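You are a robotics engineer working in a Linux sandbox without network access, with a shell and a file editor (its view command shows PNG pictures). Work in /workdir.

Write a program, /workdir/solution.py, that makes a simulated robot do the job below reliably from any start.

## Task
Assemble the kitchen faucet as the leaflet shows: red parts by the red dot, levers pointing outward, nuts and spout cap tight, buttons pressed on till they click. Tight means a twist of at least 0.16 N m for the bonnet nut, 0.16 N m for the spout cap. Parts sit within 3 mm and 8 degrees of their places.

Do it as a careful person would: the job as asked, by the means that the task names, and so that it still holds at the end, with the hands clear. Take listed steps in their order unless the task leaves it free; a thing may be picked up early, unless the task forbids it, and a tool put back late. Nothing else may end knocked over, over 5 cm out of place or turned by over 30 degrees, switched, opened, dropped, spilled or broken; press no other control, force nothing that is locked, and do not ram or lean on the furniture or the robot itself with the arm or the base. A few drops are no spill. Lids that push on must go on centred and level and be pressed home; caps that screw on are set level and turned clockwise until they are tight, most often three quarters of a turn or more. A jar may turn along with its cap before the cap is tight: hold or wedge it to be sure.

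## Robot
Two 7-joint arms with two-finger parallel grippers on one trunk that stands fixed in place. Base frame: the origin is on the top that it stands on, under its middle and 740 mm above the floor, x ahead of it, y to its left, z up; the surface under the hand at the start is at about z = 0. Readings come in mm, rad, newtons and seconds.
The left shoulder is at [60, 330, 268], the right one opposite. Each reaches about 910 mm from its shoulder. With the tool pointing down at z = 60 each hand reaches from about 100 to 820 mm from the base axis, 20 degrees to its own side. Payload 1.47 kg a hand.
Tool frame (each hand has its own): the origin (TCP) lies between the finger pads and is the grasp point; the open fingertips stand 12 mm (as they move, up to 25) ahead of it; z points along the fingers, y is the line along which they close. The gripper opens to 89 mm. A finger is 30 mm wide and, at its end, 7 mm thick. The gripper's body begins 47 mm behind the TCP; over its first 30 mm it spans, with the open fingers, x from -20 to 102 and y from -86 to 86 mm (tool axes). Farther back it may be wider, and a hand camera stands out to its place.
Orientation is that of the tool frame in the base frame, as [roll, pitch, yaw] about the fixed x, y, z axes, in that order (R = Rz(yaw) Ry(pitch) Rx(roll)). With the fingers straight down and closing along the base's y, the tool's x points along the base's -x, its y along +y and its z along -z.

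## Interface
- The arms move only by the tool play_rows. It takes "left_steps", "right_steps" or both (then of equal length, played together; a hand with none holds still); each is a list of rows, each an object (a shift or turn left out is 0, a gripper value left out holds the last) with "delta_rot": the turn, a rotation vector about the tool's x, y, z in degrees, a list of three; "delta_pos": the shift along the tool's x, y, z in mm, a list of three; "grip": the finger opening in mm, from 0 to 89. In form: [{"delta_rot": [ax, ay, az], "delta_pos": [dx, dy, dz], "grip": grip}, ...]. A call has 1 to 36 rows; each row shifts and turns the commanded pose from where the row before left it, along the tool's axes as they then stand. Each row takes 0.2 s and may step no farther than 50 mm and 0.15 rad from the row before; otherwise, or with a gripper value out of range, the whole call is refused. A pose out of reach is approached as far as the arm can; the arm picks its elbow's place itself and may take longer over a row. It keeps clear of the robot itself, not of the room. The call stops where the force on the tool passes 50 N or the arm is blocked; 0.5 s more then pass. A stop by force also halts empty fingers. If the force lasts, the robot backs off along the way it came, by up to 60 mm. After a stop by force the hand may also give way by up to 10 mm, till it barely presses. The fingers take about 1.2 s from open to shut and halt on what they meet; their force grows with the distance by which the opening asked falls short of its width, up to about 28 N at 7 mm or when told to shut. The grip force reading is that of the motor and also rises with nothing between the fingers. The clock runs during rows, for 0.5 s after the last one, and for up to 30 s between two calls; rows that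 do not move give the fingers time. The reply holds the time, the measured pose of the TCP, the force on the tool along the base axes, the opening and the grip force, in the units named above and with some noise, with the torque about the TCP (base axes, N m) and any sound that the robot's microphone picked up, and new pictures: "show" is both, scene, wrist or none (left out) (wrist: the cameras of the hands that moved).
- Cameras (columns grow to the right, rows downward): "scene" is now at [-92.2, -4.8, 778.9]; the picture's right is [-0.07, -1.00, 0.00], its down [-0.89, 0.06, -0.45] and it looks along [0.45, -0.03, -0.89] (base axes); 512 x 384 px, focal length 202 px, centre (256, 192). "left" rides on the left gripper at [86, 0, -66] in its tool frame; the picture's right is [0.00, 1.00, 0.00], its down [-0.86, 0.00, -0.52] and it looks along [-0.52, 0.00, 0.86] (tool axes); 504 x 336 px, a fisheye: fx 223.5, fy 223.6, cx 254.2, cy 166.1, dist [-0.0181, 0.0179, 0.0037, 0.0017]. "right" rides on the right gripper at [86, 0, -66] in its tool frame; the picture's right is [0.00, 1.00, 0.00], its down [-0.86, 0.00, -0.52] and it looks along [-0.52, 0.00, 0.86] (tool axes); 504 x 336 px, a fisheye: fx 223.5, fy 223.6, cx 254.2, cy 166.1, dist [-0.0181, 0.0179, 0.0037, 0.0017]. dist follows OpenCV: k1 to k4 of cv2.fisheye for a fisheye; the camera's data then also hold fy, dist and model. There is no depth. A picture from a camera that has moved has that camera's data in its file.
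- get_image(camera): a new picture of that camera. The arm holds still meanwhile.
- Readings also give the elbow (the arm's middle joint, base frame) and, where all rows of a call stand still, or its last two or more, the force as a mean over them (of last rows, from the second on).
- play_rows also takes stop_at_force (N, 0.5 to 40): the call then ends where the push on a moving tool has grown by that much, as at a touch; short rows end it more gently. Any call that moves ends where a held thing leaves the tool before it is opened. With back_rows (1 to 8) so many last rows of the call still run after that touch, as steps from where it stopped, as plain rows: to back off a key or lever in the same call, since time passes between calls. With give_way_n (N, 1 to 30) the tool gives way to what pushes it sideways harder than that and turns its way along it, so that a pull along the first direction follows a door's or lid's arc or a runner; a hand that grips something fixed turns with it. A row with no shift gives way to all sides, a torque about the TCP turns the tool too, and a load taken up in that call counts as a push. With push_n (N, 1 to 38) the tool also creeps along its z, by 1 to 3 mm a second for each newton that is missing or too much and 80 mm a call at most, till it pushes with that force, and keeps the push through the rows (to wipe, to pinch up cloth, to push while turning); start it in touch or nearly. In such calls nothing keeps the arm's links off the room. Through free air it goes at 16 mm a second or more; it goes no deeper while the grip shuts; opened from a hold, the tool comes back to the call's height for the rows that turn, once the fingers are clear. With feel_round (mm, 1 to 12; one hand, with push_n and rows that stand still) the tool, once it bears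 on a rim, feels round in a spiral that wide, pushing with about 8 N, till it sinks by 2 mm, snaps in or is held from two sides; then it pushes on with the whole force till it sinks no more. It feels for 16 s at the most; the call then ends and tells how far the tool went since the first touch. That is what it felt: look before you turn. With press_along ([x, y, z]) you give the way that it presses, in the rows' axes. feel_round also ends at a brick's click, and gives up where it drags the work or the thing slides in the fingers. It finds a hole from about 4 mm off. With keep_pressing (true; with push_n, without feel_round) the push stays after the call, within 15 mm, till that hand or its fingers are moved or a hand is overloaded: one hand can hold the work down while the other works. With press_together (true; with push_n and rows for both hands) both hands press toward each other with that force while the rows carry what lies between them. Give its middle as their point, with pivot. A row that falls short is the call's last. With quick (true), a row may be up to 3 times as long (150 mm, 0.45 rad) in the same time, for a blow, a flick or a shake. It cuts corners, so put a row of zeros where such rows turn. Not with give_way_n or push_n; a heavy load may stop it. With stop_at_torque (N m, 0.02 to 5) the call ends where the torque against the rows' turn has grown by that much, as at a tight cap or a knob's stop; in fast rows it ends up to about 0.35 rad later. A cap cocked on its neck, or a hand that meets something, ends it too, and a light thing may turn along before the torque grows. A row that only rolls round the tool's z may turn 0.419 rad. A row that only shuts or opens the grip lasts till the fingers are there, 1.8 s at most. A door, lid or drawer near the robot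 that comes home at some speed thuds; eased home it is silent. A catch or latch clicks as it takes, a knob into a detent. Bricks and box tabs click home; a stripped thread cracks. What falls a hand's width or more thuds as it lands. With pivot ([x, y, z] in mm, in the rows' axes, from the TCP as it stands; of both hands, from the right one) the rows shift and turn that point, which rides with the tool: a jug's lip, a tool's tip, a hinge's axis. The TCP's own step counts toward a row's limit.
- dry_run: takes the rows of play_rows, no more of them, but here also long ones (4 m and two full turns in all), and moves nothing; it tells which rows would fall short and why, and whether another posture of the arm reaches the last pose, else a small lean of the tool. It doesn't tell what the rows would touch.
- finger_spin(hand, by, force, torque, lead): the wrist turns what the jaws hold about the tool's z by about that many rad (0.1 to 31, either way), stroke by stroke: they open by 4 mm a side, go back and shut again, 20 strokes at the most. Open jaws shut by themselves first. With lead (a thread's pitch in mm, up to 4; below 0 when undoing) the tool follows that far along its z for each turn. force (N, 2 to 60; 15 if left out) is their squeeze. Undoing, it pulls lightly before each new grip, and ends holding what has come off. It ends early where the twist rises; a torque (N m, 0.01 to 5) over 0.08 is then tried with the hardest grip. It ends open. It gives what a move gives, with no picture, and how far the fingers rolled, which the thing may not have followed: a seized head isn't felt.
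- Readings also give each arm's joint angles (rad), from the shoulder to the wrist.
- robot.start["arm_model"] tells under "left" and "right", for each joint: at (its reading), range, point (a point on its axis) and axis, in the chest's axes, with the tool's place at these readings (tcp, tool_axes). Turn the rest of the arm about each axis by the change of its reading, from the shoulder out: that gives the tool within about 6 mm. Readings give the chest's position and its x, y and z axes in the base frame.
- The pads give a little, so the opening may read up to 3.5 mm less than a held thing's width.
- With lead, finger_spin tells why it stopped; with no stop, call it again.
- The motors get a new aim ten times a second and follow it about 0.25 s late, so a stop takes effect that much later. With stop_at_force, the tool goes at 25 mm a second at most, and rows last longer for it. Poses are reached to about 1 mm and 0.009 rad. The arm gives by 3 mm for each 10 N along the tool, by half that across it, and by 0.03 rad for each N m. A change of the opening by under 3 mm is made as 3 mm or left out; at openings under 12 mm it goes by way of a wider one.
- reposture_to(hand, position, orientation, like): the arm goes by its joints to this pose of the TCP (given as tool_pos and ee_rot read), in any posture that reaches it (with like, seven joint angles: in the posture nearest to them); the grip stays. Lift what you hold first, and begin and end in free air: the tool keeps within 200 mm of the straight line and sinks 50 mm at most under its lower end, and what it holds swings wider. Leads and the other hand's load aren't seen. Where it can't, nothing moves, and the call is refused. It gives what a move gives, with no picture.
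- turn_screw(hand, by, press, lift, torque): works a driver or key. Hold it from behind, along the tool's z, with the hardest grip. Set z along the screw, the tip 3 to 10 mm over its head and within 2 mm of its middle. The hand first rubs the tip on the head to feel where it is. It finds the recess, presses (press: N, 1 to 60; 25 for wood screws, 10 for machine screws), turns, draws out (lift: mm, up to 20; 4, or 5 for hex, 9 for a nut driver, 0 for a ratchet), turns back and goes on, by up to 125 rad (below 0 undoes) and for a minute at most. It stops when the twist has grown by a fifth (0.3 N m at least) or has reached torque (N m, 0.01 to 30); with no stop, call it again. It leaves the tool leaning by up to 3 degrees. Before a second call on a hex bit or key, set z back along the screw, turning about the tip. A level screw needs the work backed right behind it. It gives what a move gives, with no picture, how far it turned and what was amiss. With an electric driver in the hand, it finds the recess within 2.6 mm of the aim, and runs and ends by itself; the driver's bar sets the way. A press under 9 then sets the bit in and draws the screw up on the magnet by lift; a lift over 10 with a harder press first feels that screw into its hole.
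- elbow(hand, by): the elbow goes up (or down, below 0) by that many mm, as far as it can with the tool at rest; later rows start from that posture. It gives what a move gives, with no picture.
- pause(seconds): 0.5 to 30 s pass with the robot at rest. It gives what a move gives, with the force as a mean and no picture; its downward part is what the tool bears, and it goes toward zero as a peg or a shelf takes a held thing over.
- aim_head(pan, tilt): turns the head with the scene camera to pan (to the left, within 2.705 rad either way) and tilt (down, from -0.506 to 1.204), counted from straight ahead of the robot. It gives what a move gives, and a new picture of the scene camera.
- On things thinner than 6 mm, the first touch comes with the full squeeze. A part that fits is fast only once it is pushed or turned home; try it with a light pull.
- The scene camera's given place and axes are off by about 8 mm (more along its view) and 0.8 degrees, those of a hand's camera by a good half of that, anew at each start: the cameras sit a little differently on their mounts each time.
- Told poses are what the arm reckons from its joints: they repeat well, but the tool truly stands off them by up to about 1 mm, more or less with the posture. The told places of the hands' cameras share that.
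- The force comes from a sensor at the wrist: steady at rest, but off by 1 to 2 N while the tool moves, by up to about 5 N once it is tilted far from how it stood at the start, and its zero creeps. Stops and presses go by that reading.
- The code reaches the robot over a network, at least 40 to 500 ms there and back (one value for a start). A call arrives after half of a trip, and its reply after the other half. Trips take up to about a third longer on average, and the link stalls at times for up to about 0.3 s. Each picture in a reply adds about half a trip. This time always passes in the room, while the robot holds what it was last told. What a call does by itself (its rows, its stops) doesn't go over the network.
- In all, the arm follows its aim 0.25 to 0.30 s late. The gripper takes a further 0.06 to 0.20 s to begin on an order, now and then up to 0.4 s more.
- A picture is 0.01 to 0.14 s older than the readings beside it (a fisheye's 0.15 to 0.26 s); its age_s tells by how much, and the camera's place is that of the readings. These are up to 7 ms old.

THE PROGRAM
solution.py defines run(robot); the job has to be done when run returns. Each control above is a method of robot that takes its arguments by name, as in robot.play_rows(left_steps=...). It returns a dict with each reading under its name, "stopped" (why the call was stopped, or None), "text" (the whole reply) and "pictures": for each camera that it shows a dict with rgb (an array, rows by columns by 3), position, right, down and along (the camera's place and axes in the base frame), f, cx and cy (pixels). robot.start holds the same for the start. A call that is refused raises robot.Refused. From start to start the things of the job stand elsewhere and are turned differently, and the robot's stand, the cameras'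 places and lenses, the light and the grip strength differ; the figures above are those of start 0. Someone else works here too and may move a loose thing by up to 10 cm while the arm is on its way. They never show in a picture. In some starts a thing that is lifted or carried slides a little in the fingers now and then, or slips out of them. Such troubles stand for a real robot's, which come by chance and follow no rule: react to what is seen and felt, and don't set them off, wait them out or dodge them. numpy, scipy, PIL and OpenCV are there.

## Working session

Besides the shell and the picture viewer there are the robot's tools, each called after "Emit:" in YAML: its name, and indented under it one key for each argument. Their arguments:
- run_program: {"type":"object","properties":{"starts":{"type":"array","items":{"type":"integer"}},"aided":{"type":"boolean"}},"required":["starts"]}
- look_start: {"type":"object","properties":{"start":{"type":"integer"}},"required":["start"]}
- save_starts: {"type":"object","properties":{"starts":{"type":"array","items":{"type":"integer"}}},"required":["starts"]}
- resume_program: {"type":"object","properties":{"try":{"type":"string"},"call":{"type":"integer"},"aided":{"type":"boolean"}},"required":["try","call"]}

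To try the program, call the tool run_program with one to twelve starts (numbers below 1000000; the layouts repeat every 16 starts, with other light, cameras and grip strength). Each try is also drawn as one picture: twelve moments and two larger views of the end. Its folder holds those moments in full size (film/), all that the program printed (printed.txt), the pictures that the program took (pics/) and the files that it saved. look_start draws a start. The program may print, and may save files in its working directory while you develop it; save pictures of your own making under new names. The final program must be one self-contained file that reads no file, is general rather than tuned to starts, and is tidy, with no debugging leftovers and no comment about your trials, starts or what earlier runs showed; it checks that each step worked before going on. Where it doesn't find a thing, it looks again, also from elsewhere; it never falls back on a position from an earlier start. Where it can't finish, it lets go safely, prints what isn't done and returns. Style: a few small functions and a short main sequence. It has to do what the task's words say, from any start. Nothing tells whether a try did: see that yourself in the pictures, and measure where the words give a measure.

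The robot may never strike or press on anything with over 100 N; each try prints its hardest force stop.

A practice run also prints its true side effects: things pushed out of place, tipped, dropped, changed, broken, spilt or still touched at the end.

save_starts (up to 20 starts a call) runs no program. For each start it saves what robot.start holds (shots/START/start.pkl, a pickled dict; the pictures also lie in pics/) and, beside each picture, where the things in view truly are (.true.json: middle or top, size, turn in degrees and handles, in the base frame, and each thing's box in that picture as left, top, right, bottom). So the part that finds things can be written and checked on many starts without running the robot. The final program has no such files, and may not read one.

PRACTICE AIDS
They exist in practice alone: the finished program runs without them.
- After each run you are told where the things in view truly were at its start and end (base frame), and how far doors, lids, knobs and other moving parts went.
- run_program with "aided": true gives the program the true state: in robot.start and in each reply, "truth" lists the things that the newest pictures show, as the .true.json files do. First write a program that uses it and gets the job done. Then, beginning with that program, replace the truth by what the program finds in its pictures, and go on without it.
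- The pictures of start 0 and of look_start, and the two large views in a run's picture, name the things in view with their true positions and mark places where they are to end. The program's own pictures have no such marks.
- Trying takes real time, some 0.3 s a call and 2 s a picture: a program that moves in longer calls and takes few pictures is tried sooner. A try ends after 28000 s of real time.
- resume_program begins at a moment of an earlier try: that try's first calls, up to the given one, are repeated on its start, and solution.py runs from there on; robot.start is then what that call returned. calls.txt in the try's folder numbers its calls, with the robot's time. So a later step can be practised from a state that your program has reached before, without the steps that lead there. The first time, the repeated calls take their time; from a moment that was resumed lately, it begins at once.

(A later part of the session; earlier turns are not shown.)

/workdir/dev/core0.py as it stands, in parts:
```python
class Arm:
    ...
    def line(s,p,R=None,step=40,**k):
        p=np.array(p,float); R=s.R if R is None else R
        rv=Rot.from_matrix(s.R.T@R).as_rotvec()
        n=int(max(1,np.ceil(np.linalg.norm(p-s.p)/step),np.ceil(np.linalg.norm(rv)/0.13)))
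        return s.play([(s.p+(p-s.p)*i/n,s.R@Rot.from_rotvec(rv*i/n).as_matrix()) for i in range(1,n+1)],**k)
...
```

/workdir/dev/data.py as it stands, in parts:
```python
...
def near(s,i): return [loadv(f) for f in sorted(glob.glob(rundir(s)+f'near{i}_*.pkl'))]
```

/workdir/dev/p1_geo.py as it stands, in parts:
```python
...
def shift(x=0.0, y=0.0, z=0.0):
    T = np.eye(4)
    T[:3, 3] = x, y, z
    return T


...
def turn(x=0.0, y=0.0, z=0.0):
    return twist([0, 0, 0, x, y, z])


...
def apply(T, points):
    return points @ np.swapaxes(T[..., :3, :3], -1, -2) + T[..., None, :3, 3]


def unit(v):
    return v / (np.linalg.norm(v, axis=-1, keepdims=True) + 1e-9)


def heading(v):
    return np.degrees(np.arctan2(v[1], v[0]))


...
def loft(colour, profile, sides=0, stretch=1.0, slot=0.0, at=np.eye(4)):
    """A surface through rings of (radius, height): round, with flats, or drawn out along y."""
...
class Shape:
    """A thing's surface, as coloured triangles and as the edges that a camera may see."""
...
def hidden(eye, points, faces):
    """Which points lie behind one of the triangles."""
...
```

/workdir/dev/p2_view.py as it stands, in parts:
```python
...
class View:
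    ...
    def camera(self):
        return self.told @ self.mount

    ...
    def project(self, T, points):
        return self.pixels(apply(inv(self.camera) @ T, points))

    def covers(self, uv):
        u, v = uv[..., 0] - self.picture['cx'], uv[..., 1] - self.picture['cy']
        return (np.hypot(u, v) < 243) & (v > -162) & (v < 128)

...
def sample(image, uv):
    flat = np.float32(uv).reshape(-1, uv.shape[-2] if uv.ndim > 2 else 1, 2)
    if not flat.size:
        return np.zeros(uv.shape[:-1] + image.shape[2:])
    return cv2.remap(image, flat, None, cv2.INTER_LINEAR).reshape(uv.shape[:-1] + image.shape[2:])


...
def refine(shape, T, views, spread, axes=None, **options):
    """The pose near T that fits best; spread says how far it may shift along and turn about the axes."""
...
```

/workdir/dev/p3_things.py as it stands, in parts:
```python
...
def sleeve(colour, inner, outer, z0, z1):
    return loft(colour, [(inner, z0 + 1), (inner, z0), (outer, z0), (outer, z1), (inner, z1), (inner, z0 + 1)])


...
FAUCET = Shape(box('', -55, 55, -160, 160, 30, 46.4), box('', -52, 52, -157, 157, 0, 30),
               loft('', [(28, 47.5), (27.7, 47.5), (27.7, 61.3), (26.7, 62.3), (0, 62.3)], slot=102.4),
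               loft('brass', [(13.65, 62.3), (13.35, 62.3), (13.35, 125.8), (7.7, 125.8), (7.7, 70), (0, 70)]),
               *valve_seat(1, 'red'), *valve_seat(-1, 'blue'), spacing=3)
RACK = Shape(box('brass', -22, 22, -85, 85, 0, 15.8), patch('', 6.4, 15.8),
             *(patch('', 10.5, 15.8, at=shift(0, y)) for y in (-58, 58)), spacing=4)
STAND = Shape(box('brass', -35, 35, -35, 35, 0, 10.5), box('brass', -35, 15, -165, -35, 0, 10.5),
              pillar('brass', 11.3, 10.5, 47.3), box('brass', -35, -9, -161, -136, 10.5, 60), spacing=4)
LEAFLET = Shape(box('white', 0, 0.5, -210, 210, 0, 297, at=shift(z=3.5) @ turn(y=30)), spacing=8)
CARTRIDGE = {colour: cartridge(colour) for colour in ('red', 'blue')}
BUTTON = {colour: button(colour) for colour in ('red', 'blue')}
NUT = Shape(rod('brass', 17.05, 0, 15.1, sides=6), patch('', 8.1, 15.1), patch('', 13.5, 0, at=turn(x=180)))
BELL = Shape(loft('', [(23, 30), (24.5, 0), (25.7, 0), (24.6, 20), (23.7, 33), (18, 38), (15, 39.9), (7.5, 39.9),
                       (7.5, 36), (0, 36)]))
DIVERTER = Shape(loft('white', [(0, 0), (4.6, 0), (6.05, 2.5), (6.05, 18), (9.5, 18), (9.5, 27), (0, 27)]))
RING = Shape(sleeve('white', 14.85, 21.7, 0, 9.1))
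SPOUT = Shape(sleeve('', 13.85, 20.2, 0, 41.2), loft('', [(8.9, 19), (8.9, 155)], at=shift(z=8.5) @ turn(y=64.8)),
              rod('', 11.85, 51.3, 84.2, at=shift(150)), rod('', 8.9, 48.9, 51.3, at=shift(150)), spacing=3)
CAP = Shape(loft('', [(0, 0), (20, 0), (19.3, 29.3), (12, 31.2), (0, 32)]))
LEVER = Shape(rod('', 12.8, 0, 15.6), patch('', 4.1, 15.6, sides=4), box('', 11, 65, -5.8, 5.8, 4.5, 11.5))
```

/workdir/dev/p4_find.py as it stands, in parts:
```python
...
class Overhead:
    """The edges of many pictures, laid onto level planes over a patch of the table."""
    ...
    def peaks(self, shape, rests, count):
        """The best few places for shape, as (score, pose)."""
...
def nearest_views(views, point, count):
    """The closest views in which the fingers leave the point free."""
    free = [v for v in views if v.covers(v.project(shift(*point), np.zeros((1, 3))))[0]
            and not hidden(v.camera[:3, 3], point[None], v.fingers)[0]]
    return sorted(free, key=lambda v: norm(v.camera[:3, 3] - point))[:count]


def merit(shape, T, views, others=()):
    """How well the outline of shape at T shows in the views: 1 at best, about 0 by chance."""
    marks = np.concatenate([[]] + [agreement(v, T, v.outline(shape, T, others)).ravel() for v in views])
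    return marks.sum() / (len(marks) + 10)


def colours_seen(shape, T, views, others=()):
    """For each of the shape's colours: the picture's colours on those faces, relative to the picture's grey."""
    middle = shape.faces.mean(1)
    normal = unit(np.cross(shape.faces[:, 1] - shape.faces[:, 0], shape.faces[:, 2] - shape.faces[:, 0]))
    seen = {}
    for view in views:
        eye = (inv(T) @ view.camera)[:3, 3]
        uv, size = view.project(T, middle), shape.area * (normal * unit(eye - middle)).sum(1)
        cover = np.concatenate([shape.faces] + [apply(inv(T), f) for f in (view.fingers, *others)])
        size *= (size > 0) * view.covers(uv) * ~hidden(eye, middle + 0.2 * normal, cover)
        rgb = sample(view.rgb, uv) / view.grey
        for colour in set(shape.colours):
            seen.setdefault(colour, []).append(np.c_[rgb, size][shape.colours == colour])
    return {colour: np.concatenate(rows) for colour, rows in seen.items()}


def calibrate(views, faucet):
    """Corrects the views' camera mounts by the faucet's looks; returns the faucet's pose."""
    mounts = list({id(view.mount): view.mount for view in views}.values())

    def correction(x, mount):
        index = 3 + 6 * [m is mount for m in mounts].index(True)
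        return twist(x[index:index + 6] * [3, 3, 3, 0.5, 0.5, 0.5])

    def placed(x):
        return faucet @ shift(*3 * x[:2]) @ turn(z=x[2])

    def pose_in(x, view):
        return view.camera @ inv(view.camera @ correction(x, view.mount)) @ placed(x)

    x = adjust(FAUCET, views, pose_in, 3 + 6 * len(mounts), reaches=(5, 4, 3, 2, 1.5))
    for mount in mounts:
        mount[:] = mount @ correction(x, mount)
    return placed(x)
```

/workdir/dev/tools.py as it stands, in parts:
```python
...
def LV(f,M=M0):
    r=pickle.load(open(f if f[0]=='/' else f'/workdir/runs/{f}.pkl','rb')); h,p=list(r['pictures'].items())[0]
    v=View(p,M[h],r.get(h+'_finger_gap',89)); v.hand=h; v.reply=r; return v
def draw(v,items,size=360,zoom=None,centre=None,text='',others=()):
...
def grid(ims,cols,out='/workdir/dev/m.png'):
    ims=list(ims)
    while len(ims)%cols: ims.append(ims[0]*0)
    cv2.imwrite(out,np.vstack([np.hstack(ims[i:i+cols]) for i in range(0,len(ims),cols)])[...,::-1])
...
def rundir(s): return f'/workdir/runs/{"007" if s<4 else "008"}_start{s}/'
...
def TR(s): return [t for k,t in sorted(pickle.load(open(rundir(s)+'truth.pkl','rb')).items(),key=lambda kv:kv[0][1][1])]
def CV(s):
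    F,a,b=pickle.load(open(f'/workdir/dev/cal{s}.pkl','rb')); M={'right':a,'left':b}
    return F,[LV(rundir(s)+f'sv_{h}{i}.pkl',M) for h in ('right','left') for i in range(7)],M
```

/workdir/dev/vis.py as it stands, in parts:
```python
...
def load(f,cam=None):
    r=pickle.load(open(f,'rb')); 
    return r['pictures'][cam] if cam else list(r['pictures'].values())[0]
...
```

View /workdir/dev/m.png

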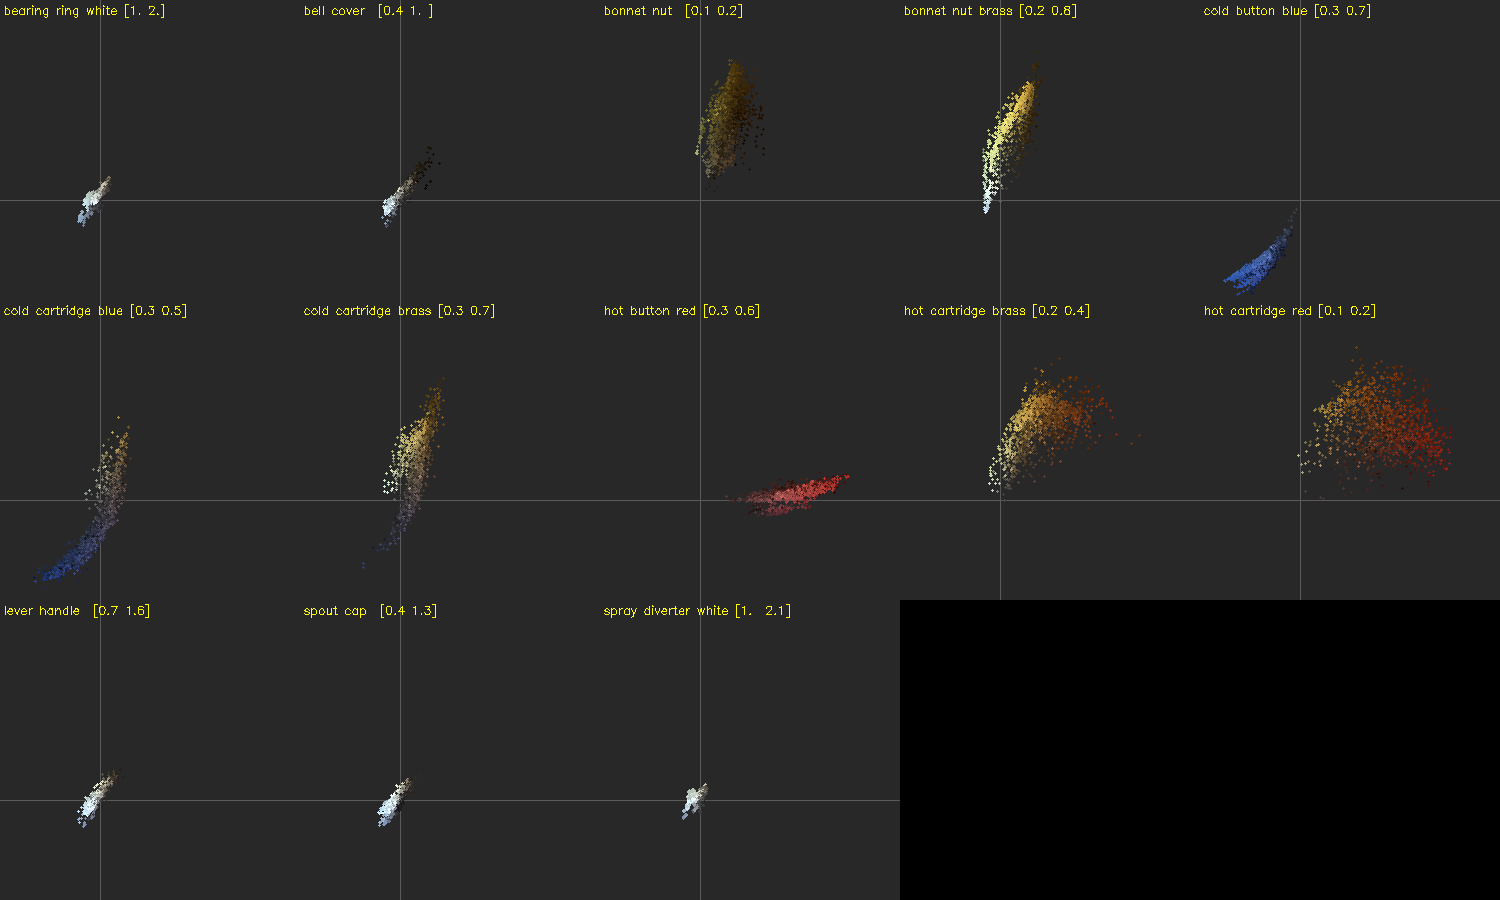

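```bash
cd /workdir/dev; python - <<'E'
s=open('p4_find.py').read()
a=s.index('def colours_seen'); b=s.index('def calibrate')
s=s[:a]+'''def hues(rgb):
    """Which of the colours, given relative to the table's grey, count as each named colour."""
    warm, yellow = -np.diff(np.log(rgb + 0.15)).T
    plain = (abs(warm) < 0.22) & (abs(yellow) < 0.28)
    return {'red': warm > 0.42, 'blue': yellow < -0.15, 'steel': plain, 'white': plain & (rgb.min(1) > 1.25),
            'brass': (yellow > 0.22) & (warm < 0.7) | (rgb.min(1) > 2.2)}


def tint(shape, T, views, others=()):
    """The share of the shape's faces that show in their own colour, for the colour that shows least."""
    middle = shape.faces.mean(1)
    normal = unit(np.cross(shape.faces[:, 1] - shape.faces[:, 0], shape.faces[:, 2] - shape.faces[:, 0]))
    seen, right = np.zeros((2, len(middle)))
    for view in views:
        eye = (inv(T) @ view.camera)[:3, 3]
        uv, size = view.project(T, middle), shape.area * (normal * unit(eye - middle)).sum(1)
        cover = np.concatenate([shape.faces] + [apply(inv(T), f) for f in (view.fingers, *others)])
        size *= (size > 0) * view.covers(uv) * ~hidden(eye, middle + 0.2 * normal, cover)
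        seen += size
        for colour, shows in hues(sample(view.rgb, uv) / view.grey).items():
            right += size * shows * (shape.colours == colour)
    return min(right[shape.colours == c].sum() / (seen[shape.colours == c].sum() + 1) for c in set(shape.colours) - {''})


'''+s[b:]
open('p4_find.py','w').write(s)
s=open('p3_things.py').read()
for k in ("BELL = Shape(loft('","SPOUT = Shape(sleeve('","41.2), loft('","rod('', 11.85","CAP = Shape(loft('","LEVER = Shape(rod('","box('', 11, 65"):
    assert k in s
    s=s.replace(k+"'",k+"steel'") if k.endswith("'") else s.replace(k,k.replace("''","'steel'"))
open('p3_things.py','w').write(s)
E
grep -n steel p3_things.py
cat > t8.py <<'E'
from tools import *
def yaws(a,b,st,rest=np.eye(4)): return [turn(z=y)@rest for y in np.arange(a,b,st)]
K={'hot cartridge':(CARTRIDGE['red'],yaws(0,180,45),30),'cold cartridge':(CARTRIDGE['blue'],yaws(0,180,45),30),'hot button':(BUTTON['red'],yaws(0,1,1),6),'cold button':(BUTTON['blue'],yaws(0,1,1),6),'nut':(NUT,yaws(0,60,10),8),'bell':(BELL,yaws(0,1,1),20),'diverter':(DIVERTER,yaws(0,1,1),14),'ring':(RING,yaws(0,1,1),5),'cap':(CAP,yaws(0,1,1),16),'lever':(LEVER,yaws(0,360,5),8)}
for s in map(int,sys.argv[1:]):
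    F,V,M=CV(s); t=time.time(); tr=TR(s)
    occ=[apply(F,FAUCET.faces)]
    O=Overhead(V,(-20,-700),(720,700),occ); line=f'== {s}'
    P={}
    for n,S in dict(rack=RACK,stand=STAND,leaflet=LEAFLET).items():
        C=[]
        for a,T in O.peaks(S,yaws(-20,21,2),3):
            W=nearest_views(V,T[:3,3],5); T=refine(S,T,W,[3,3,0,0,0,2],others=occ); C.append((merit(S,T,W,occ),a,T))
        C.sort(key=lambda c:-c[0]); P[n]=C[0][2]
    pickle.dump(P,open(f'fur{s}.pkl','wb'))
    occ+=[apply(P['leaflet'],LEAFLET.faces),apply(P['rack'],RACK.faces),apply(P['stand'],STAND.faces)]
    O=Overhead(V,(-20,-700),(720,700),occ); out=[]
    for n,(S,R,h) in K.items():
        for rank,(a,T) in enumerate(O.peaks(S,R,14)):
            W=nearest_views(V,T[:3,3]+[0,0,h],4); T=refine(S,T,W,[2,2,0,0,0,4*(len(R)>1)],others=occ,reaches=(2,1.5)); m=merit(S,T,W,occ)
            c=(T@[26.5*(n=='lever'),0,h,1])[:3]; near=min(tr,key=lambda t:norm(t['centre'][:2]-c[:2])); d=norm(near['centre'][:2]-c[:2])
            out.append((n,rank,a,m,tint(S,T,W,occ),near['name'],d,c,s))
    pickle.dump(out,open(f'cand{s}.pkl','wb'))
E
cat > t11.py <<'E'
from tools import *
C=sum([pickle.load(open(f'cand{s}.pkl','rb')) for s in range(16)],[])
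ims=[]
for n in dict.fromkeys(c[0] for c in C):
    im=np.zeros((380,380,3),np.uint8)+30; k=0
    for g in (.25,.5,.75): cv2.line(im,(int(g*360+10),0),(int(g*360+10),380),(70,70,70)); cv2.line(im,(0,int(370-g*360)),(380,int(370-g*360)),(70,70,70))
    R=[]
    for _,rank,a,m,t,name,d,c,s in [c for c in C if c[0]==n]:
        ok=n in name and d<5; k+=ok
        if ok: R.append(rank)
        if ok and (m<.35 or t<.3): print(n,s,rank,round(m,2),round(t,2),c)
        if not ok and d>25 and m>.3 and t>.3 and 'spout' not in name: print('   false',n,s,rank,round(m,2),round(t,2),c,name,round(d))
        cv2.circle(im,(int(10+m*360),int(370-t*360)),3,(0,255,0) if ok else (255,160,0) if d<25 else (255,0,0),-1)
    cv2.putText(im,f'{n} {k} rank<={max(R)}',(3,14),0,0.5,(255,255,0),1); ims.append(im)
grid(ims,5)
E
export OMP_NUM_THREADS=1; (python t8.py 0 1 2 3 4 5 6 7 > o1.txt & python t8.py 8 9 10 11 12 13 14 15 > o2.txt; wait); python t11.py | tail -70
```

```text
49:BELL = Shape(loft('steel', [(23, 30), (24.5, 0), (25.7, 0), (24.6, 20), (23.7, 33), (18, 38), (15, 39.9), (7.5, 39.9),
53:SPOUT = Shape(sleeve('steel', 13.85, 20.2, 0, 41.2), loft('steel', [(8.9, 19), (8.9, 155)], at=shift(z=8.5) @ turn(y=64.8)),
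54:              rod('steel', 11.85, 51.3, 84.2, at=shift(150)), rod('', 8.9, 48.9, 51.3, at=shift(150)), spacing=3)
55:CAP = Shape(loft('steel', [(0, 0), (20, 0), (19.3, 29.3), (12, 31.2), (0, 32)]))
56:LEVER = Shape(rod('steel', 12.8, 0, 15.6), patch('', 4.1, 15.6, sides=4), box('steel', 11, 65, -5.8, 5.8, 4.5, 11.5))
   false diverter 0 3 0.52 0.67 [ 174.7  -160.79   14.  ] lever handle 31
   false diverter 1 4 0.38 0.7 [ 309.06 -379.42   14.  ] lever handle 30
   false diverter 3 4 0.52 0.55 [311.06   5.51  14.  ] lever handle 29
   false diverter 3 8 0.45 0.51 [ 360.92 -407.34   14.  ] lever handle 29
   false diverter 4 5 0.33 0.73 [ 179.61 -299.94   14.  ] lever handle 28
   false diverter 5 2 0.51 0.84 [ 319.37 -290.82   14.  ] lever handle 30
   false diverter 6 6 0.43 0.61 [ 320.26 -417.64   14.  ] lever handle 27
   false diverter 7 2 0.55 0.9 [ 124.87 -565.76   14.  ] lever handle 25
   false diverter 8 4 0.41 0.53 [ 318.44 -564.81   14.  ] lever handle 29
   false diverter 9 1 0.41 0.77 [ 215.81 -574.84   14.  ] lever handle 25
   false diverter 10 7 0.49 0.46 [323.28  28.66  14.  ] lever handle 29
   false diverter 11 2 0.56 0.97 [224.89 -54.31  14.  ] lever handle 30
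   false diverter 11 7 0.47 0.77 [ 286.66 -252.31   14.  ] lever handle 30
   false diverter 12 8 0.35 0.8 [ 176.79 -279.07   14.  ] lever handle 28
   false diverter 13 8 0.38 0.42 [ 449.84 -436.93   14.  ] lever handle 27
   false diverter 14 1 0.53 0.77 [172.31 -56.22  14.  ] lever handle 30
   false diverter 14 12 0.35 0.45 [327.17  23.94  14.  ] lever handle 33
   false diverter 15 2 0.6 0.82 [ 118.81 -490.02   14.  ] lever handle 29
   false diverter 15 6 0.44 0.63 [ 260.82 -208.06   14.  ] lever handle 28
   false ring 13 4 0.37 0.39 [  30.5  -114.93    5.  ] bell cover 26
   false cap 2 13 0.37 0.91 [448.84  -6.42  16.  ] cold cartridge 136
   false cap 6 10 0.31 0.97 [449.74  97.6   16.  ] hot cartridge 84
   false cap 7 12 0.36 0.92 [449.76  -5.01  16.  ] bell cover 150
   false cap 10 6 0.35 0.98 [ 311.53 -427.8    16.  ] lever handle 59
   false cap 12 13 0.4 0.97 [399.7  -59.11  16.  ] spray diverter 64
   false cap 13 13 0.3 0.97 [349.1   44.67  16.  ] bell cover 137
lever 0 6 0.34 1.0 [ 143.02 -169.33    8.  ]
   false lever 0 8 0.4 1.0 [460.79 -32.5    8.  ] cold cartridge 35
   false lever 1 4 0.35 0.99 [ 520.54 -327.24    8.  ] lever handle 49
   false lever 1 8 0.32 1.0 [ 315.3 -434.4    8. ] lever handle 26
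   false lever 1 10 0.33 1.0 [  71.87 -277.72    8.  ] hot button 105
   false lever 2 6 0.36 0.5 [ 142.79 -331.99    8.  ] hot button 29
   false lever 2 7 0.32 1.0 [  98.77 -294.22    8.  ] hot button 64
   false lever 2 8 0.32 1.0 [  73.22 -277.49    8.  ] hot button 94
lever 2 9 0.34 1.0 [ 102.28 -454.88    8.  ]
   false lever 2 10 0.4 1.0 [461.36 -45.58   8.  ] cold cartridge 170
   false lever 3 8 0.32 1.0 [  70.7  -275.85    8.  ] cold button 86
   false lever 3 10 0.39 1.0 [460.27  33.61   8.  ] bearing ring 46
   false lever 3 13 0.31 1.0 [460.06 -26.13   8.  ] bearing ring 45
   false lever 4 4 0.32 1.0 [ 195.06 -352.47    8.  ] lever handle 27
   false lever 5 5 0.4 1.0 [460.85 -52.13   8.  ] cold button 168
   false lever 5 10 0.3 0.52 [ 112.41 -230.73    8.  ] hot button 27
   false lever 6 4 0.47 0.48 [471.56  -2.15   8.  ] hot cartridge 26
   false lever 6 9 0.33 1.0 [460.2   45.01   8.  ] hot cartridge 33
   false lever 6 10 0.37 1.0 [459.99 -83.66   8.  ] hot cartridge 107
lever 7 2 0.34 1.0 [ 297.9  -136.65    8.  ]
   false lever 7 11 0.31 0.64 [ 184.6  -175.62    8.  ] cold button 29
   false lever 7 12 0.31 0.56 [ 284.93 -319.26    8.  ] hot button 30
   false lever 8 9 0.34 1.0 [652.67  32.77   8.  ] bell cover 164
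   false lever 8 12 0.33 1.0 [  73.19 -277.46    8.  ] lever handle 180
   false lever 9 8 0.3 0.53 [ 263.34 -389.47    8.  ] cold button 26
   false lever 10 3 0.36 0.54 [ 281.6  -370.64    8.  ] hot button 30
   false lever 10 9 0.3 0.62 [ 237.05 -309.79    8.  ] cold button 28
lever 11 5 0.35 1.0 [ 279.1  -280.52    8.  ]
   false lever 11 7 0.3 1.0 [109.3  307.17   8.  ] bell cover 89
   false lever 11 8 0.34 1.0 [  72.46 -275.89    8.  ] hot button 86
   false lever 11 9 0.39 1.0 [461.11 -46.2    8.  ] spray diverter 76
   false lever 11 10 0.36 1.0 [ 460.36 -114.43    8.  ] spray diverter 140
   false lever 11 12 0.33 0.52 [ 134.02 -254.4     8.  ] hot button 27
lever 12 2 0.35 1.0 [ 290.04 -591.13    8.  ]
lever 12 4 0.35 1.0 [ 185.78 -310.09    8.  ]
lever 13 4 0.31 0.95 [ 480.13 -440.38    8.  ]
   false lever 13 7 0.3 0.97 [362.65  16.95   8.  ] spray diverter 108
   false lever 13 8 0.31 1.0 [  71.1  -278.31    8.  ] lever handle 97
   false lever 13 10 0.33 0.57 [ 210.56 -321.29    8.  ] hot button 27
   false lever 14 3 0.36 0.5 [ 245.27 -295.92    8.  ] hot button 28
   false lever 14 5 0.36 1.0 [461.14  -3.58   8.  ] lever handle 127
   false lever 14 11 0.4 1.0 [461.07 -64.01   8.  ] lever handle 139
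   false lever 14 13 0.31 1.0 [  98.61 -293.6     8.  ] cold button 146
   false lever 15 8 0.32 1.0 [  71.51 -277.02    8.  ] cold button 80
```

View /workdir/dev/m.png

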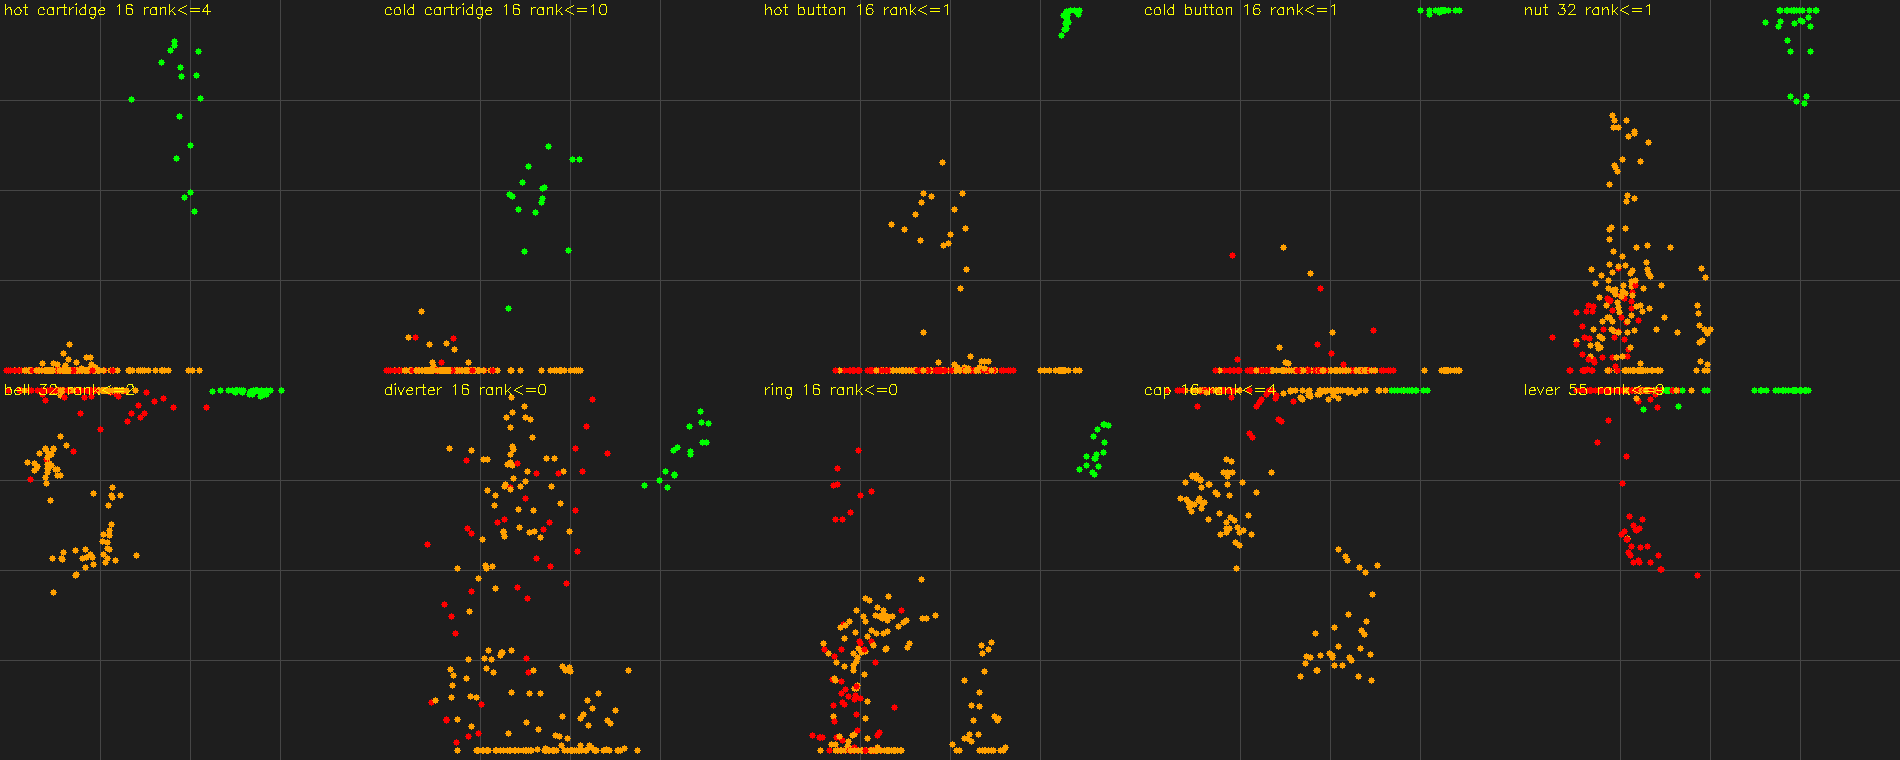

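```bash
cd /workdir/dev; cat > t12.py <<'E'
from tools import *
def resting(shape,R,floor=0):
    p=apply(R,shape.faces.reshape(-1,3)); lo,hi=p.min(0),p.max(0)
    return shift(*-(lo+hi)[:2]/2,floor-lo[2])@R
R0=[resting(SPOUT,turn(y=p),f) for p,f in ((0,10),(7,0),(14,0),(19.4,0),(24,0))]+[resting(SPOUT,turn(x=r)@turn(y=22)) for r in (85,-85)]
R=[turn(z=y)@r for r in R0 for y in range(0,360,3)]
ims=[]; out={}
for s in map(int,sys.argv[2:]):
    F,V,M=CV(s); tr=[t for t in TR(s) if 'swivel' in t['name']][0]; P=pickle.load(open(f'fur{s}.pkl','rb'))
    occ=[apply(F,FAUCET.faces),apply(P['leaflet'],LEAFLET.faces)]
    O=Overhead(V,(-20,-700),(720,700),occ); occ+=[apply(P['rack'],RACK.faces),apply(P['stand'],STAND.faces)]
    t=time.time(); C=[]
    for a,T in O.peaks(SPOUT,R,6):
        c=(T@[75,0,42,1])[:3]; W=nearest_views(V,c,5); T=refine(SPOUT,T@shift(0,0,0),W,[4,4,4,8,8,4],others=occ,reaches=(5,4,3,2,1.5)); C.append((merit(SPOUT,T,W,occ),a,T,W))
    C.sort(key=lambda c:-c[0]); m,a,T,W=C[0]
    c=(T@[70.8,0,42,1])[:3]
    print(s,[(round(c[0],2),round(float(c[1]),2)) for c in C[:4]],c-tr['centre'],round(heading(T[:,0])+90-tr['yaw'])%360,round(np.degrees(np.arccos(T[2,2]))),tr['tilt'],'lowest',apply(T,SPOUT.faces)[...,2].min().round(1),round(time.time()-t))
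    pickle.dump(T,open(f'sp{s}.pkl','wb'))
    ims+=[draw(v,[(SPOUT,T)],240,text=str(s),others=occ) for v in W[:2]]
grid(ims,8,sys.argv[1])
E
export OMP_NUM_THREADS=1; (python t12.py m.png 0 1 2 3 4 5 6 7 > o1.txt & python t12.py m2.png 8 9 10 11 12 13 14 15 > o2.txt; wait); cat o1.txt o2.txt; python -c "
import cv2,numpy as np
cv2.imwrite('m.png',np.vstack([cv2.imread('m.png'),cv2.imread('m2.png')]))"
```

```text
0 [(np.float64(0.65), 0.62), (np.float64(0.31), 0.28), (np.float64(0.25), 0.31), (np.float64(0.25), 0.3)] [-1.24 -1.02 -0.71] 1 15 15 lowest 0.8 13
1 [(np.float64(0.67), 0.61), (np.float64(0.25), 0.28), (np.float64(0.24), 0.29), (np.float64(0.19), 0.29)] [ 1.   -2.68 -2.29] 1 20 20 lowest -1.6 14
2 [(np.float64(0.68), 0.57), (np.float64(0.38), 0.3), (np.float64(0.26), 0.3), (np.float64(0.24), 0.31)] [-0.65  0.27 -3.75] 4 23 23 lowest -2.7 13
3 [(np.float64(0.71), 0.61), (np.float64(0.45), 0.39), (np.float64(0.4), 0.32), (np.float64(0.29), 0.29)] [-1.1  -1.29 -0.64] 357 21 22 lowest 0.2 12
4 [(np.float64(0.68), 0.56), (np.float64(0.39), 0.36), (np.float64(0.37), 0.34), (np.float64(0.33), 0.28)] [ 1.79 -1.56 -0.26] 2 20 20 lowest 0.4 12
5 [(np.float64(0.65), 0.52), (np.float64(0.35), 0.27), (np.float64(0.33), 0.27), (np.float64(0.31), 0.28)] [ 0.42 -0.21 -1.23] 0 1 0 lowest 11.6 13
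6 [(np.float64(0.65), 0.57), (np.float64(0.27), 0.29), (np.float64(0.25), 0.31), (np.float64(0.24), 0.28)] [-0.08  1.92 -0.65] 3 24 25 lowest 1.5 14
7 [(np.float64(0.71), 0.67), (np.float64(0.38), 0.31), (np.float64(0.36), 0.34), (np.float64(0.35), 0.31)] [-0.82 -2.34 -1.56] 2 20 20 lowest -0.4 13
8 [(np.float64(0.67), 0.65), (np.float64(0.38), 0.31), (np.float64(0.34), 0.32), (np.float64(0.33), 0.33)] [-1.12 -0.94 -2.22] 359 20 20 lowest -1.3 13
9 [(np.float64(0.72), 0.56), (np.float64(0.45), 0.38), (np.float64(0.38), 0.31), (np.float64(0.37), 0.32)] [ 0.99 -0.8   0.09] 357 21 22 lowest 1.9 14
10 [(np.float64(0.71), 0.66), (np.float64(0.34), 0.32), (np.float64(0.26), 0.3), (np.float64(0.26), 0.3)] [-0.21 -0.09 -0.85] 2 20 20 lowest -0.2 13
11 [(np.float64(0.44), 0.35), (np.float64(0.31), 0.28), (np.float64(0.28), 0.29), (np.float64(0.24), 0.33)] [ 2.43 -0.1  -1.91] 336 81 79 lowest -1.4 12
12 [(np.float64(0.72), 0.66), (np.float64(0.43), 0.33), (np.float64(0.41), 0.32), (np.float64(0.4), 0.35)] [-1.12 -1.76 -0.92] 1 14 15 lowest 0.0 12
13 [(np.float64(0.68), 0.53), (np.float64(0.48), 0.31), (np.float64(0.46), 0.31), (np.float64(0.35), 0.32)] [-0.67 -1.44 -1.18] 0 1 0 lowest 12.0 13
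14 [(np.float64(0.63), 0.5), (np.float64(0.32), 0.3), (np.float64(0.31), 0.3), (np.float64(0.29), 0.35)] [-0.65 -0.22 -1.65] 0 1 1 lowest 0.4 13
15 [(np.float64(0.73), 0.65), (np.float64(0.42), 0.28), (np.float64(0.34), 0.29), (np.float64(0.27), 0.3)] [ 0.04  0.63 -0.84] 358 19 20 lowest -0.2 13
```

View /workdir/dev/m.png

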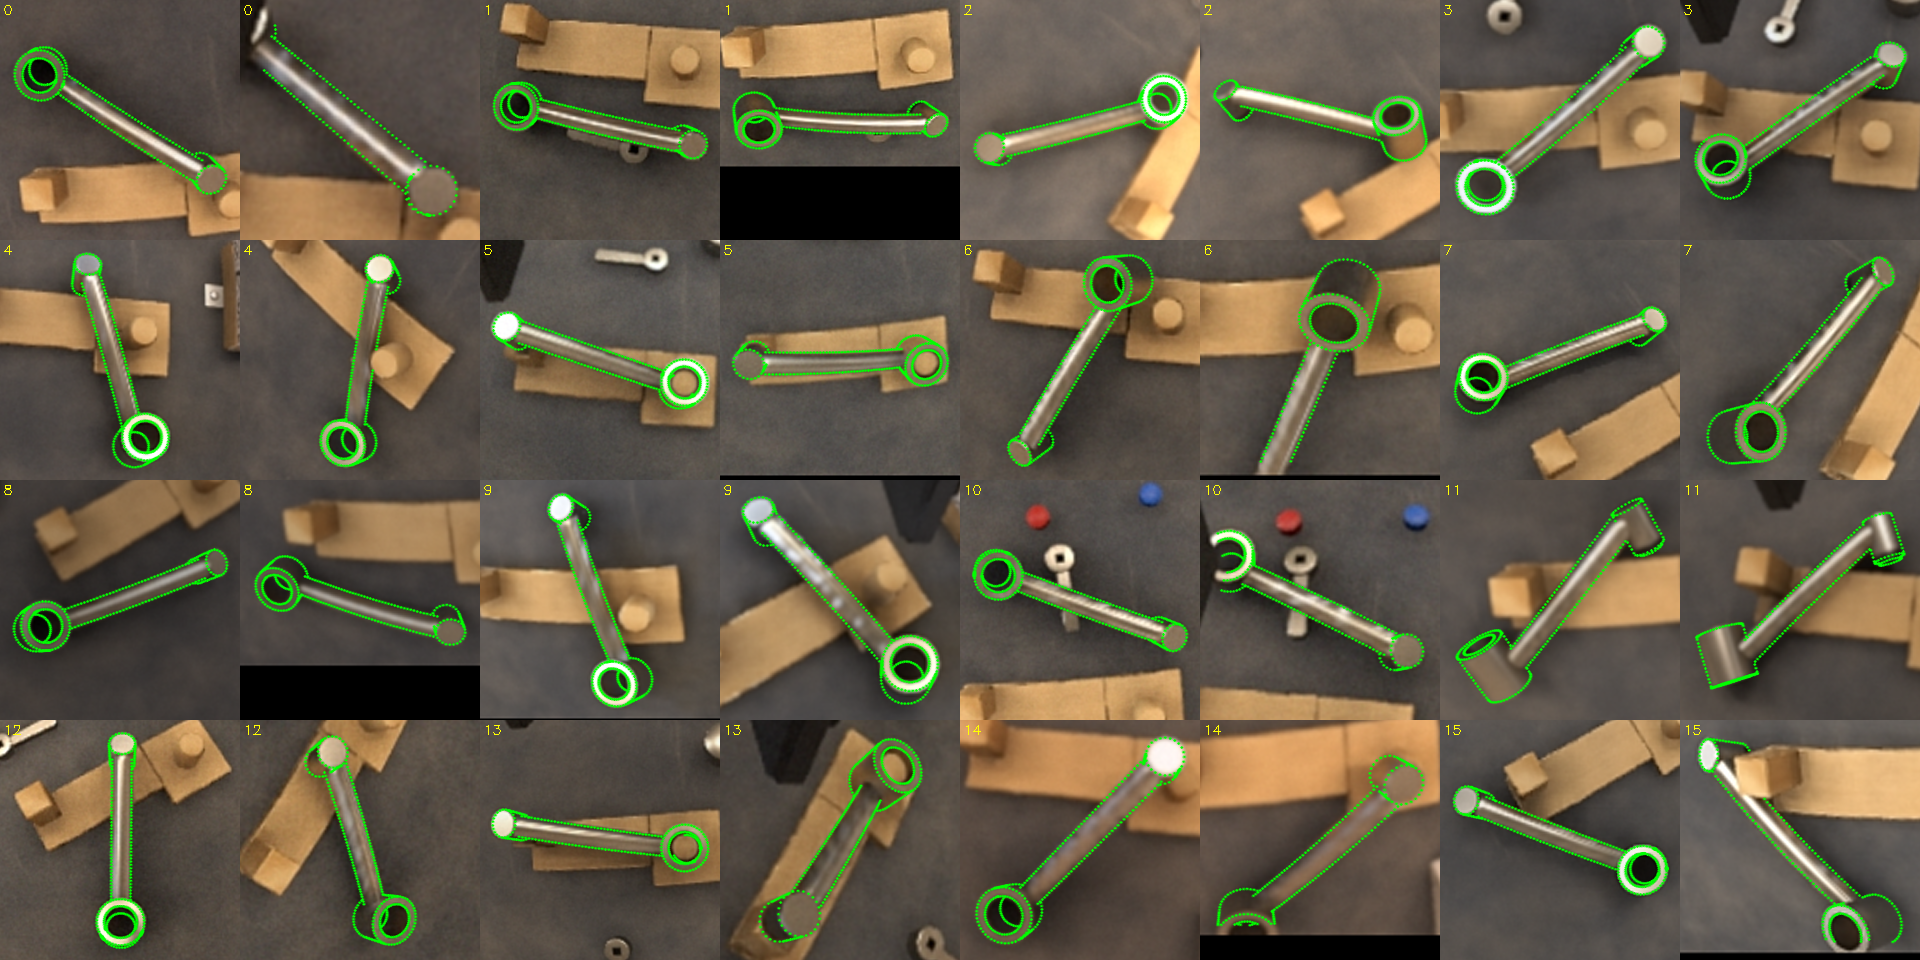

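```bash
cd /workdir/dev
cat > t13.py <<'E'
from tools import *
S=Shape(rod('',50,0,12),rod('',35,12,400),rod('',66,0,12,at=shift(60,330)),rod('',46,12,330,at=shift(60,330)),rod('',66,0,12,at=shift(60,-330)),rod('',46,12,330,at=shift(60,-330)),spacing=6)
ims=[]
for s in (3,13,9):
    F,V,M=CV(s); V+=[LV(f,M) for f in glob.glob(rundir(s)+'near*.pkl')]
    V=[v for v in V if v.covers(v.project(np.eye(4),np.array([[0,0,50.]])))[0]]
    V.sort(key=lambda v:norm(v.camera[:2,3]))
    ims+=[draw(v,[(S,np.eye(4))],(504,336),1,np.array([252,168])) for v in V[:4]]
grid(ims,4)
for s in range(16):
    F=pickle.load(open(f'cal{s}.pkl','rb'))[0]
    for t in TR(s):
        c=np.array(t['centre'][:2]); q=abs(c-F[:2,3])-[55,160]; d=norm(np.maximum(q,0))
        if d<45 or norm(c)<150 or norm(c-[60,-330])<200 or norm(c-[60,330])<200: print(s,t['name'],c,t['yaw'],'slab %.0f mast %.0f R %.0f L %.0f'%(d,norm(c),norm(c-[60,-330]),norm(c-[60,330])))
E
python t13.py
```

```text
0 hot button [ 202. -262.] 75.0 slab 152 mast 331 R 157 L 609
0 cold button [ 178. -219.] -17.0 slab 167 mast 282 R 162 L 562
0 lever handle [ 145. -169.] -169.0 slab 200 mast 223 R 182 L 506
0 cold cartridge [489. -53.] -104.0 slab 34 mast 492 R 511 L 575
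0 hot cartridge [476. 135.] 133.0 slab 33 mast 495 R 624 L 459
1 hot button [ 132. -192.] -57.0 slab 214 mast 233 R 156 L 527
1 hot cartridge [ 310. -158.] -86.0 slab 36 mast 348 R 303 L 548
1 bonnet nut [ 67. 103.] -165.0 slab 279 mast 123 R 433 L 227
1 bell cover [242. 310.] -61.0 slab 226 mast 393 R 665 L 183
2 lever handle [ 103. -453.] -140.0 slab 280 mast 465 R 130 L 784
2 cold button [ 239. -341.] 51.0 slab 110 mast 416 R 179 L 694
2 hot button [ 161. -310.] -57.0 slab 184 mast 349 R 103 L 648
2 lever handle [ 496. -304.] 101.0 slab 41 mast 582 R 437 L 769
2 spout cap [ 326. -162.] 157.0 slab 19 mast 364 R 315 L 559
3 hot button [ 180. -305.] -139.0 slab 189 mast 354 R 123 L 646
3 cold button [ 146. -235.] 29.0 slab 199 mast 277 R 128 L 572
3 bearing ring [494.   3.] 79.0 slab 40 mast 494 R 547 L 543
3 bell cover [92. 50.] 95.0 slab 252 mast 105 R 381 L 282
3 hot cartridge [188. 189.] 42.0 slab 175 mast 267 R 535 L 190
4 lever handle [ 185. -327.] -69.0 slab 269 mast 376 R 125 L 669
4 lever handle [  61. -196.] 57.0 slab 297 mast 205 R 134 L 526
4 hot cartridge [107. 140.] 133.0 slab 239 mast 176 R 472 L 196
4 spray diverter [319. 148.] -1.0 slab 27 mast 352 R 544 L 317
4 bonnet nut [182. 222.] -21.0 slab 164 mast 287 R 565 L 163
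5 hot button [ 131. -211.] -62.0 slab 220 mast 248 R 139 L 546
5 bonnet nut [77. 61.] -180.0 slab 268 mast 98 R 391 L 270
5 cold cartridge [215. 297.] 73.0 slab 189 mast 367 R 646 L 158
6 lever handle [ 158. -405.] 52.0 slab 271 mast 435 R 123 L 742
6 cold button [ 150. -236.] 22.0 slab 197 mast 280 R 130 L 573
6 hot button [ 181. -194.] 8.0 slab 164 mast 265 R 182 L 538
6 hot cartridge [483.  21.] -26.0 slab 28 mast 483 R 550 L 524
6 bearing ring [105.  62.] 103.0 slab 240 mast 122 R 395 L 272
6 bonnet nut [205. 336.] 27.0 slab 265 mast 394 R 682 L 145
7 spout cap [ 193. -237.] -6.0 slab 152 mast 306 R 162 L 582
7 cold cartridge [ 328. -192.] 174.0 slab 17 mast 380 R 301 L 587
7 bearing ring [228. 232.] -13.0 slab 252 mast 325 R 587 L 194
8 lever handle [ 112. -453.] -9.0 slab 273 mast 467 R 134 L 785
8 hot button [ 216. -417.] 123.0 slab 167 mast 470 R 179 L 763
8 bonnet nut [162. 205.] -122.0 slab 267 mast 261 R 545 L 161
9 lever handle [ 237. -286.] 27.0 slab 109 mast 371 R 182 L 641
9 spray diverter [327.  -1.] -33.0 slab 19 mast 327 R 424 L 425
9 cold cartridge [ 91. 109.] -166.0 slab 274 mast 142 R 440 L 223
10 cold button [ 249. -284.] -117.0 slab 121 mast 378 R 195 L 642
10 hot cartridge [ 323. -130.] 80.0 slab 22 mast 348 R 330 L 530
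10 bell cover [309. -55.] 62.0 slab 36 mast 314 R 371 L 459
10 cold cartridge [418. 144.] -128.0 slab 34 mast 442 R 594 L 403
10 spray diverter [177. 181.] -94.0 slab 182 mast 253 R 524 L 189
10 bearing ring [248. 318.] -69.0 slab 230 mast 403 R 675 L 188
11 hot button [ 144. -229.] -49.0 slab 202 mast 271 R 131 L 565
11 spray diverter [498.  20.] 136.0 slab 42 mast 498 R 561 L 537
11 bell cover [189. 268.] -112.0 slab 223 mast 328 R 612 L 143
12 hot button [ 181. -481.] 117.0 slab 166 mast 514 R 193 L 820
12 cold button [ 231. -422.] 47.0 slab 89 mast 481 R 194 L 771
12 lever handle [ 184. -306.] -66.0 slab 111 mast 357 R 126 L 648
12 bearing ring [110.  51.] -8.0 slab 207 mast 121 R 384 L 283
12 cold cartridge [146. 179.] -77.0 slab 266 mast 231 R 516 L 174
13 hot button [ 195. -343.] -12.0 slab 96 mast 395 R 136 L 686
13 spout cap [ 251. -314.] 51.0 slab 53 mast 402 R 192 L 672
13 lever handle [ 163. -246.] 41.0 slab 82 mast 295 R 133 L 585
13 hot cartridge [ 203. -112.] 114.0 slab 42 mast 232 R 261 L 465
13 bell cover [  53. -101.] 134.0 slab 192 mast 114 R 229 L 431
13 bonnet nut [86. -5.] 111.0 slab 159 mast 86 R 326 L 336
13 bonnet nut [ 86. 113.] 135.0 slab 168 mast 142 R 444 L 219
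13 cold cartridge [183. 314.] -27.0 slab 263 mast 363 R 656 L 124
14 cold button [ 241. -328.] -143.0 slab 198 mast 407 R 181 L 682
14 lever handle [334.  -8.] -82.0 slab 11 mast 334 R 423 L 435
14 bearing ring [ 89. 106.] -21.0 slab 256 mast 138 R 437 L 226
14 spray diverter [302. 124.] 23.0 slab 43 mast 326 R 514 L 318
14 bonnet nut [191. 234.] 140.0 slab 171 mast 302 R 579 L 162
14 bonnet nut [200. 311.] 60.0 slab 209 mast 370 R 656 L 141
15 lever handle [  99. -511.] -127.0 slab 317 mast 521 R 185 L 842
15 hot button [ 187. -353.] -162.0 slab 163 mast 399 R 129 L 695
15 cold button [ 148. -254.] -86.0 slab 196 mast 294 R 116 L 591
15 spray diverter [310. -83.] -45.0 slab 34 mast 321 R 351 L 483
15 bonnet nut [118.  50.] 82.0 slab 230 mast 128 R 384 L 286
```

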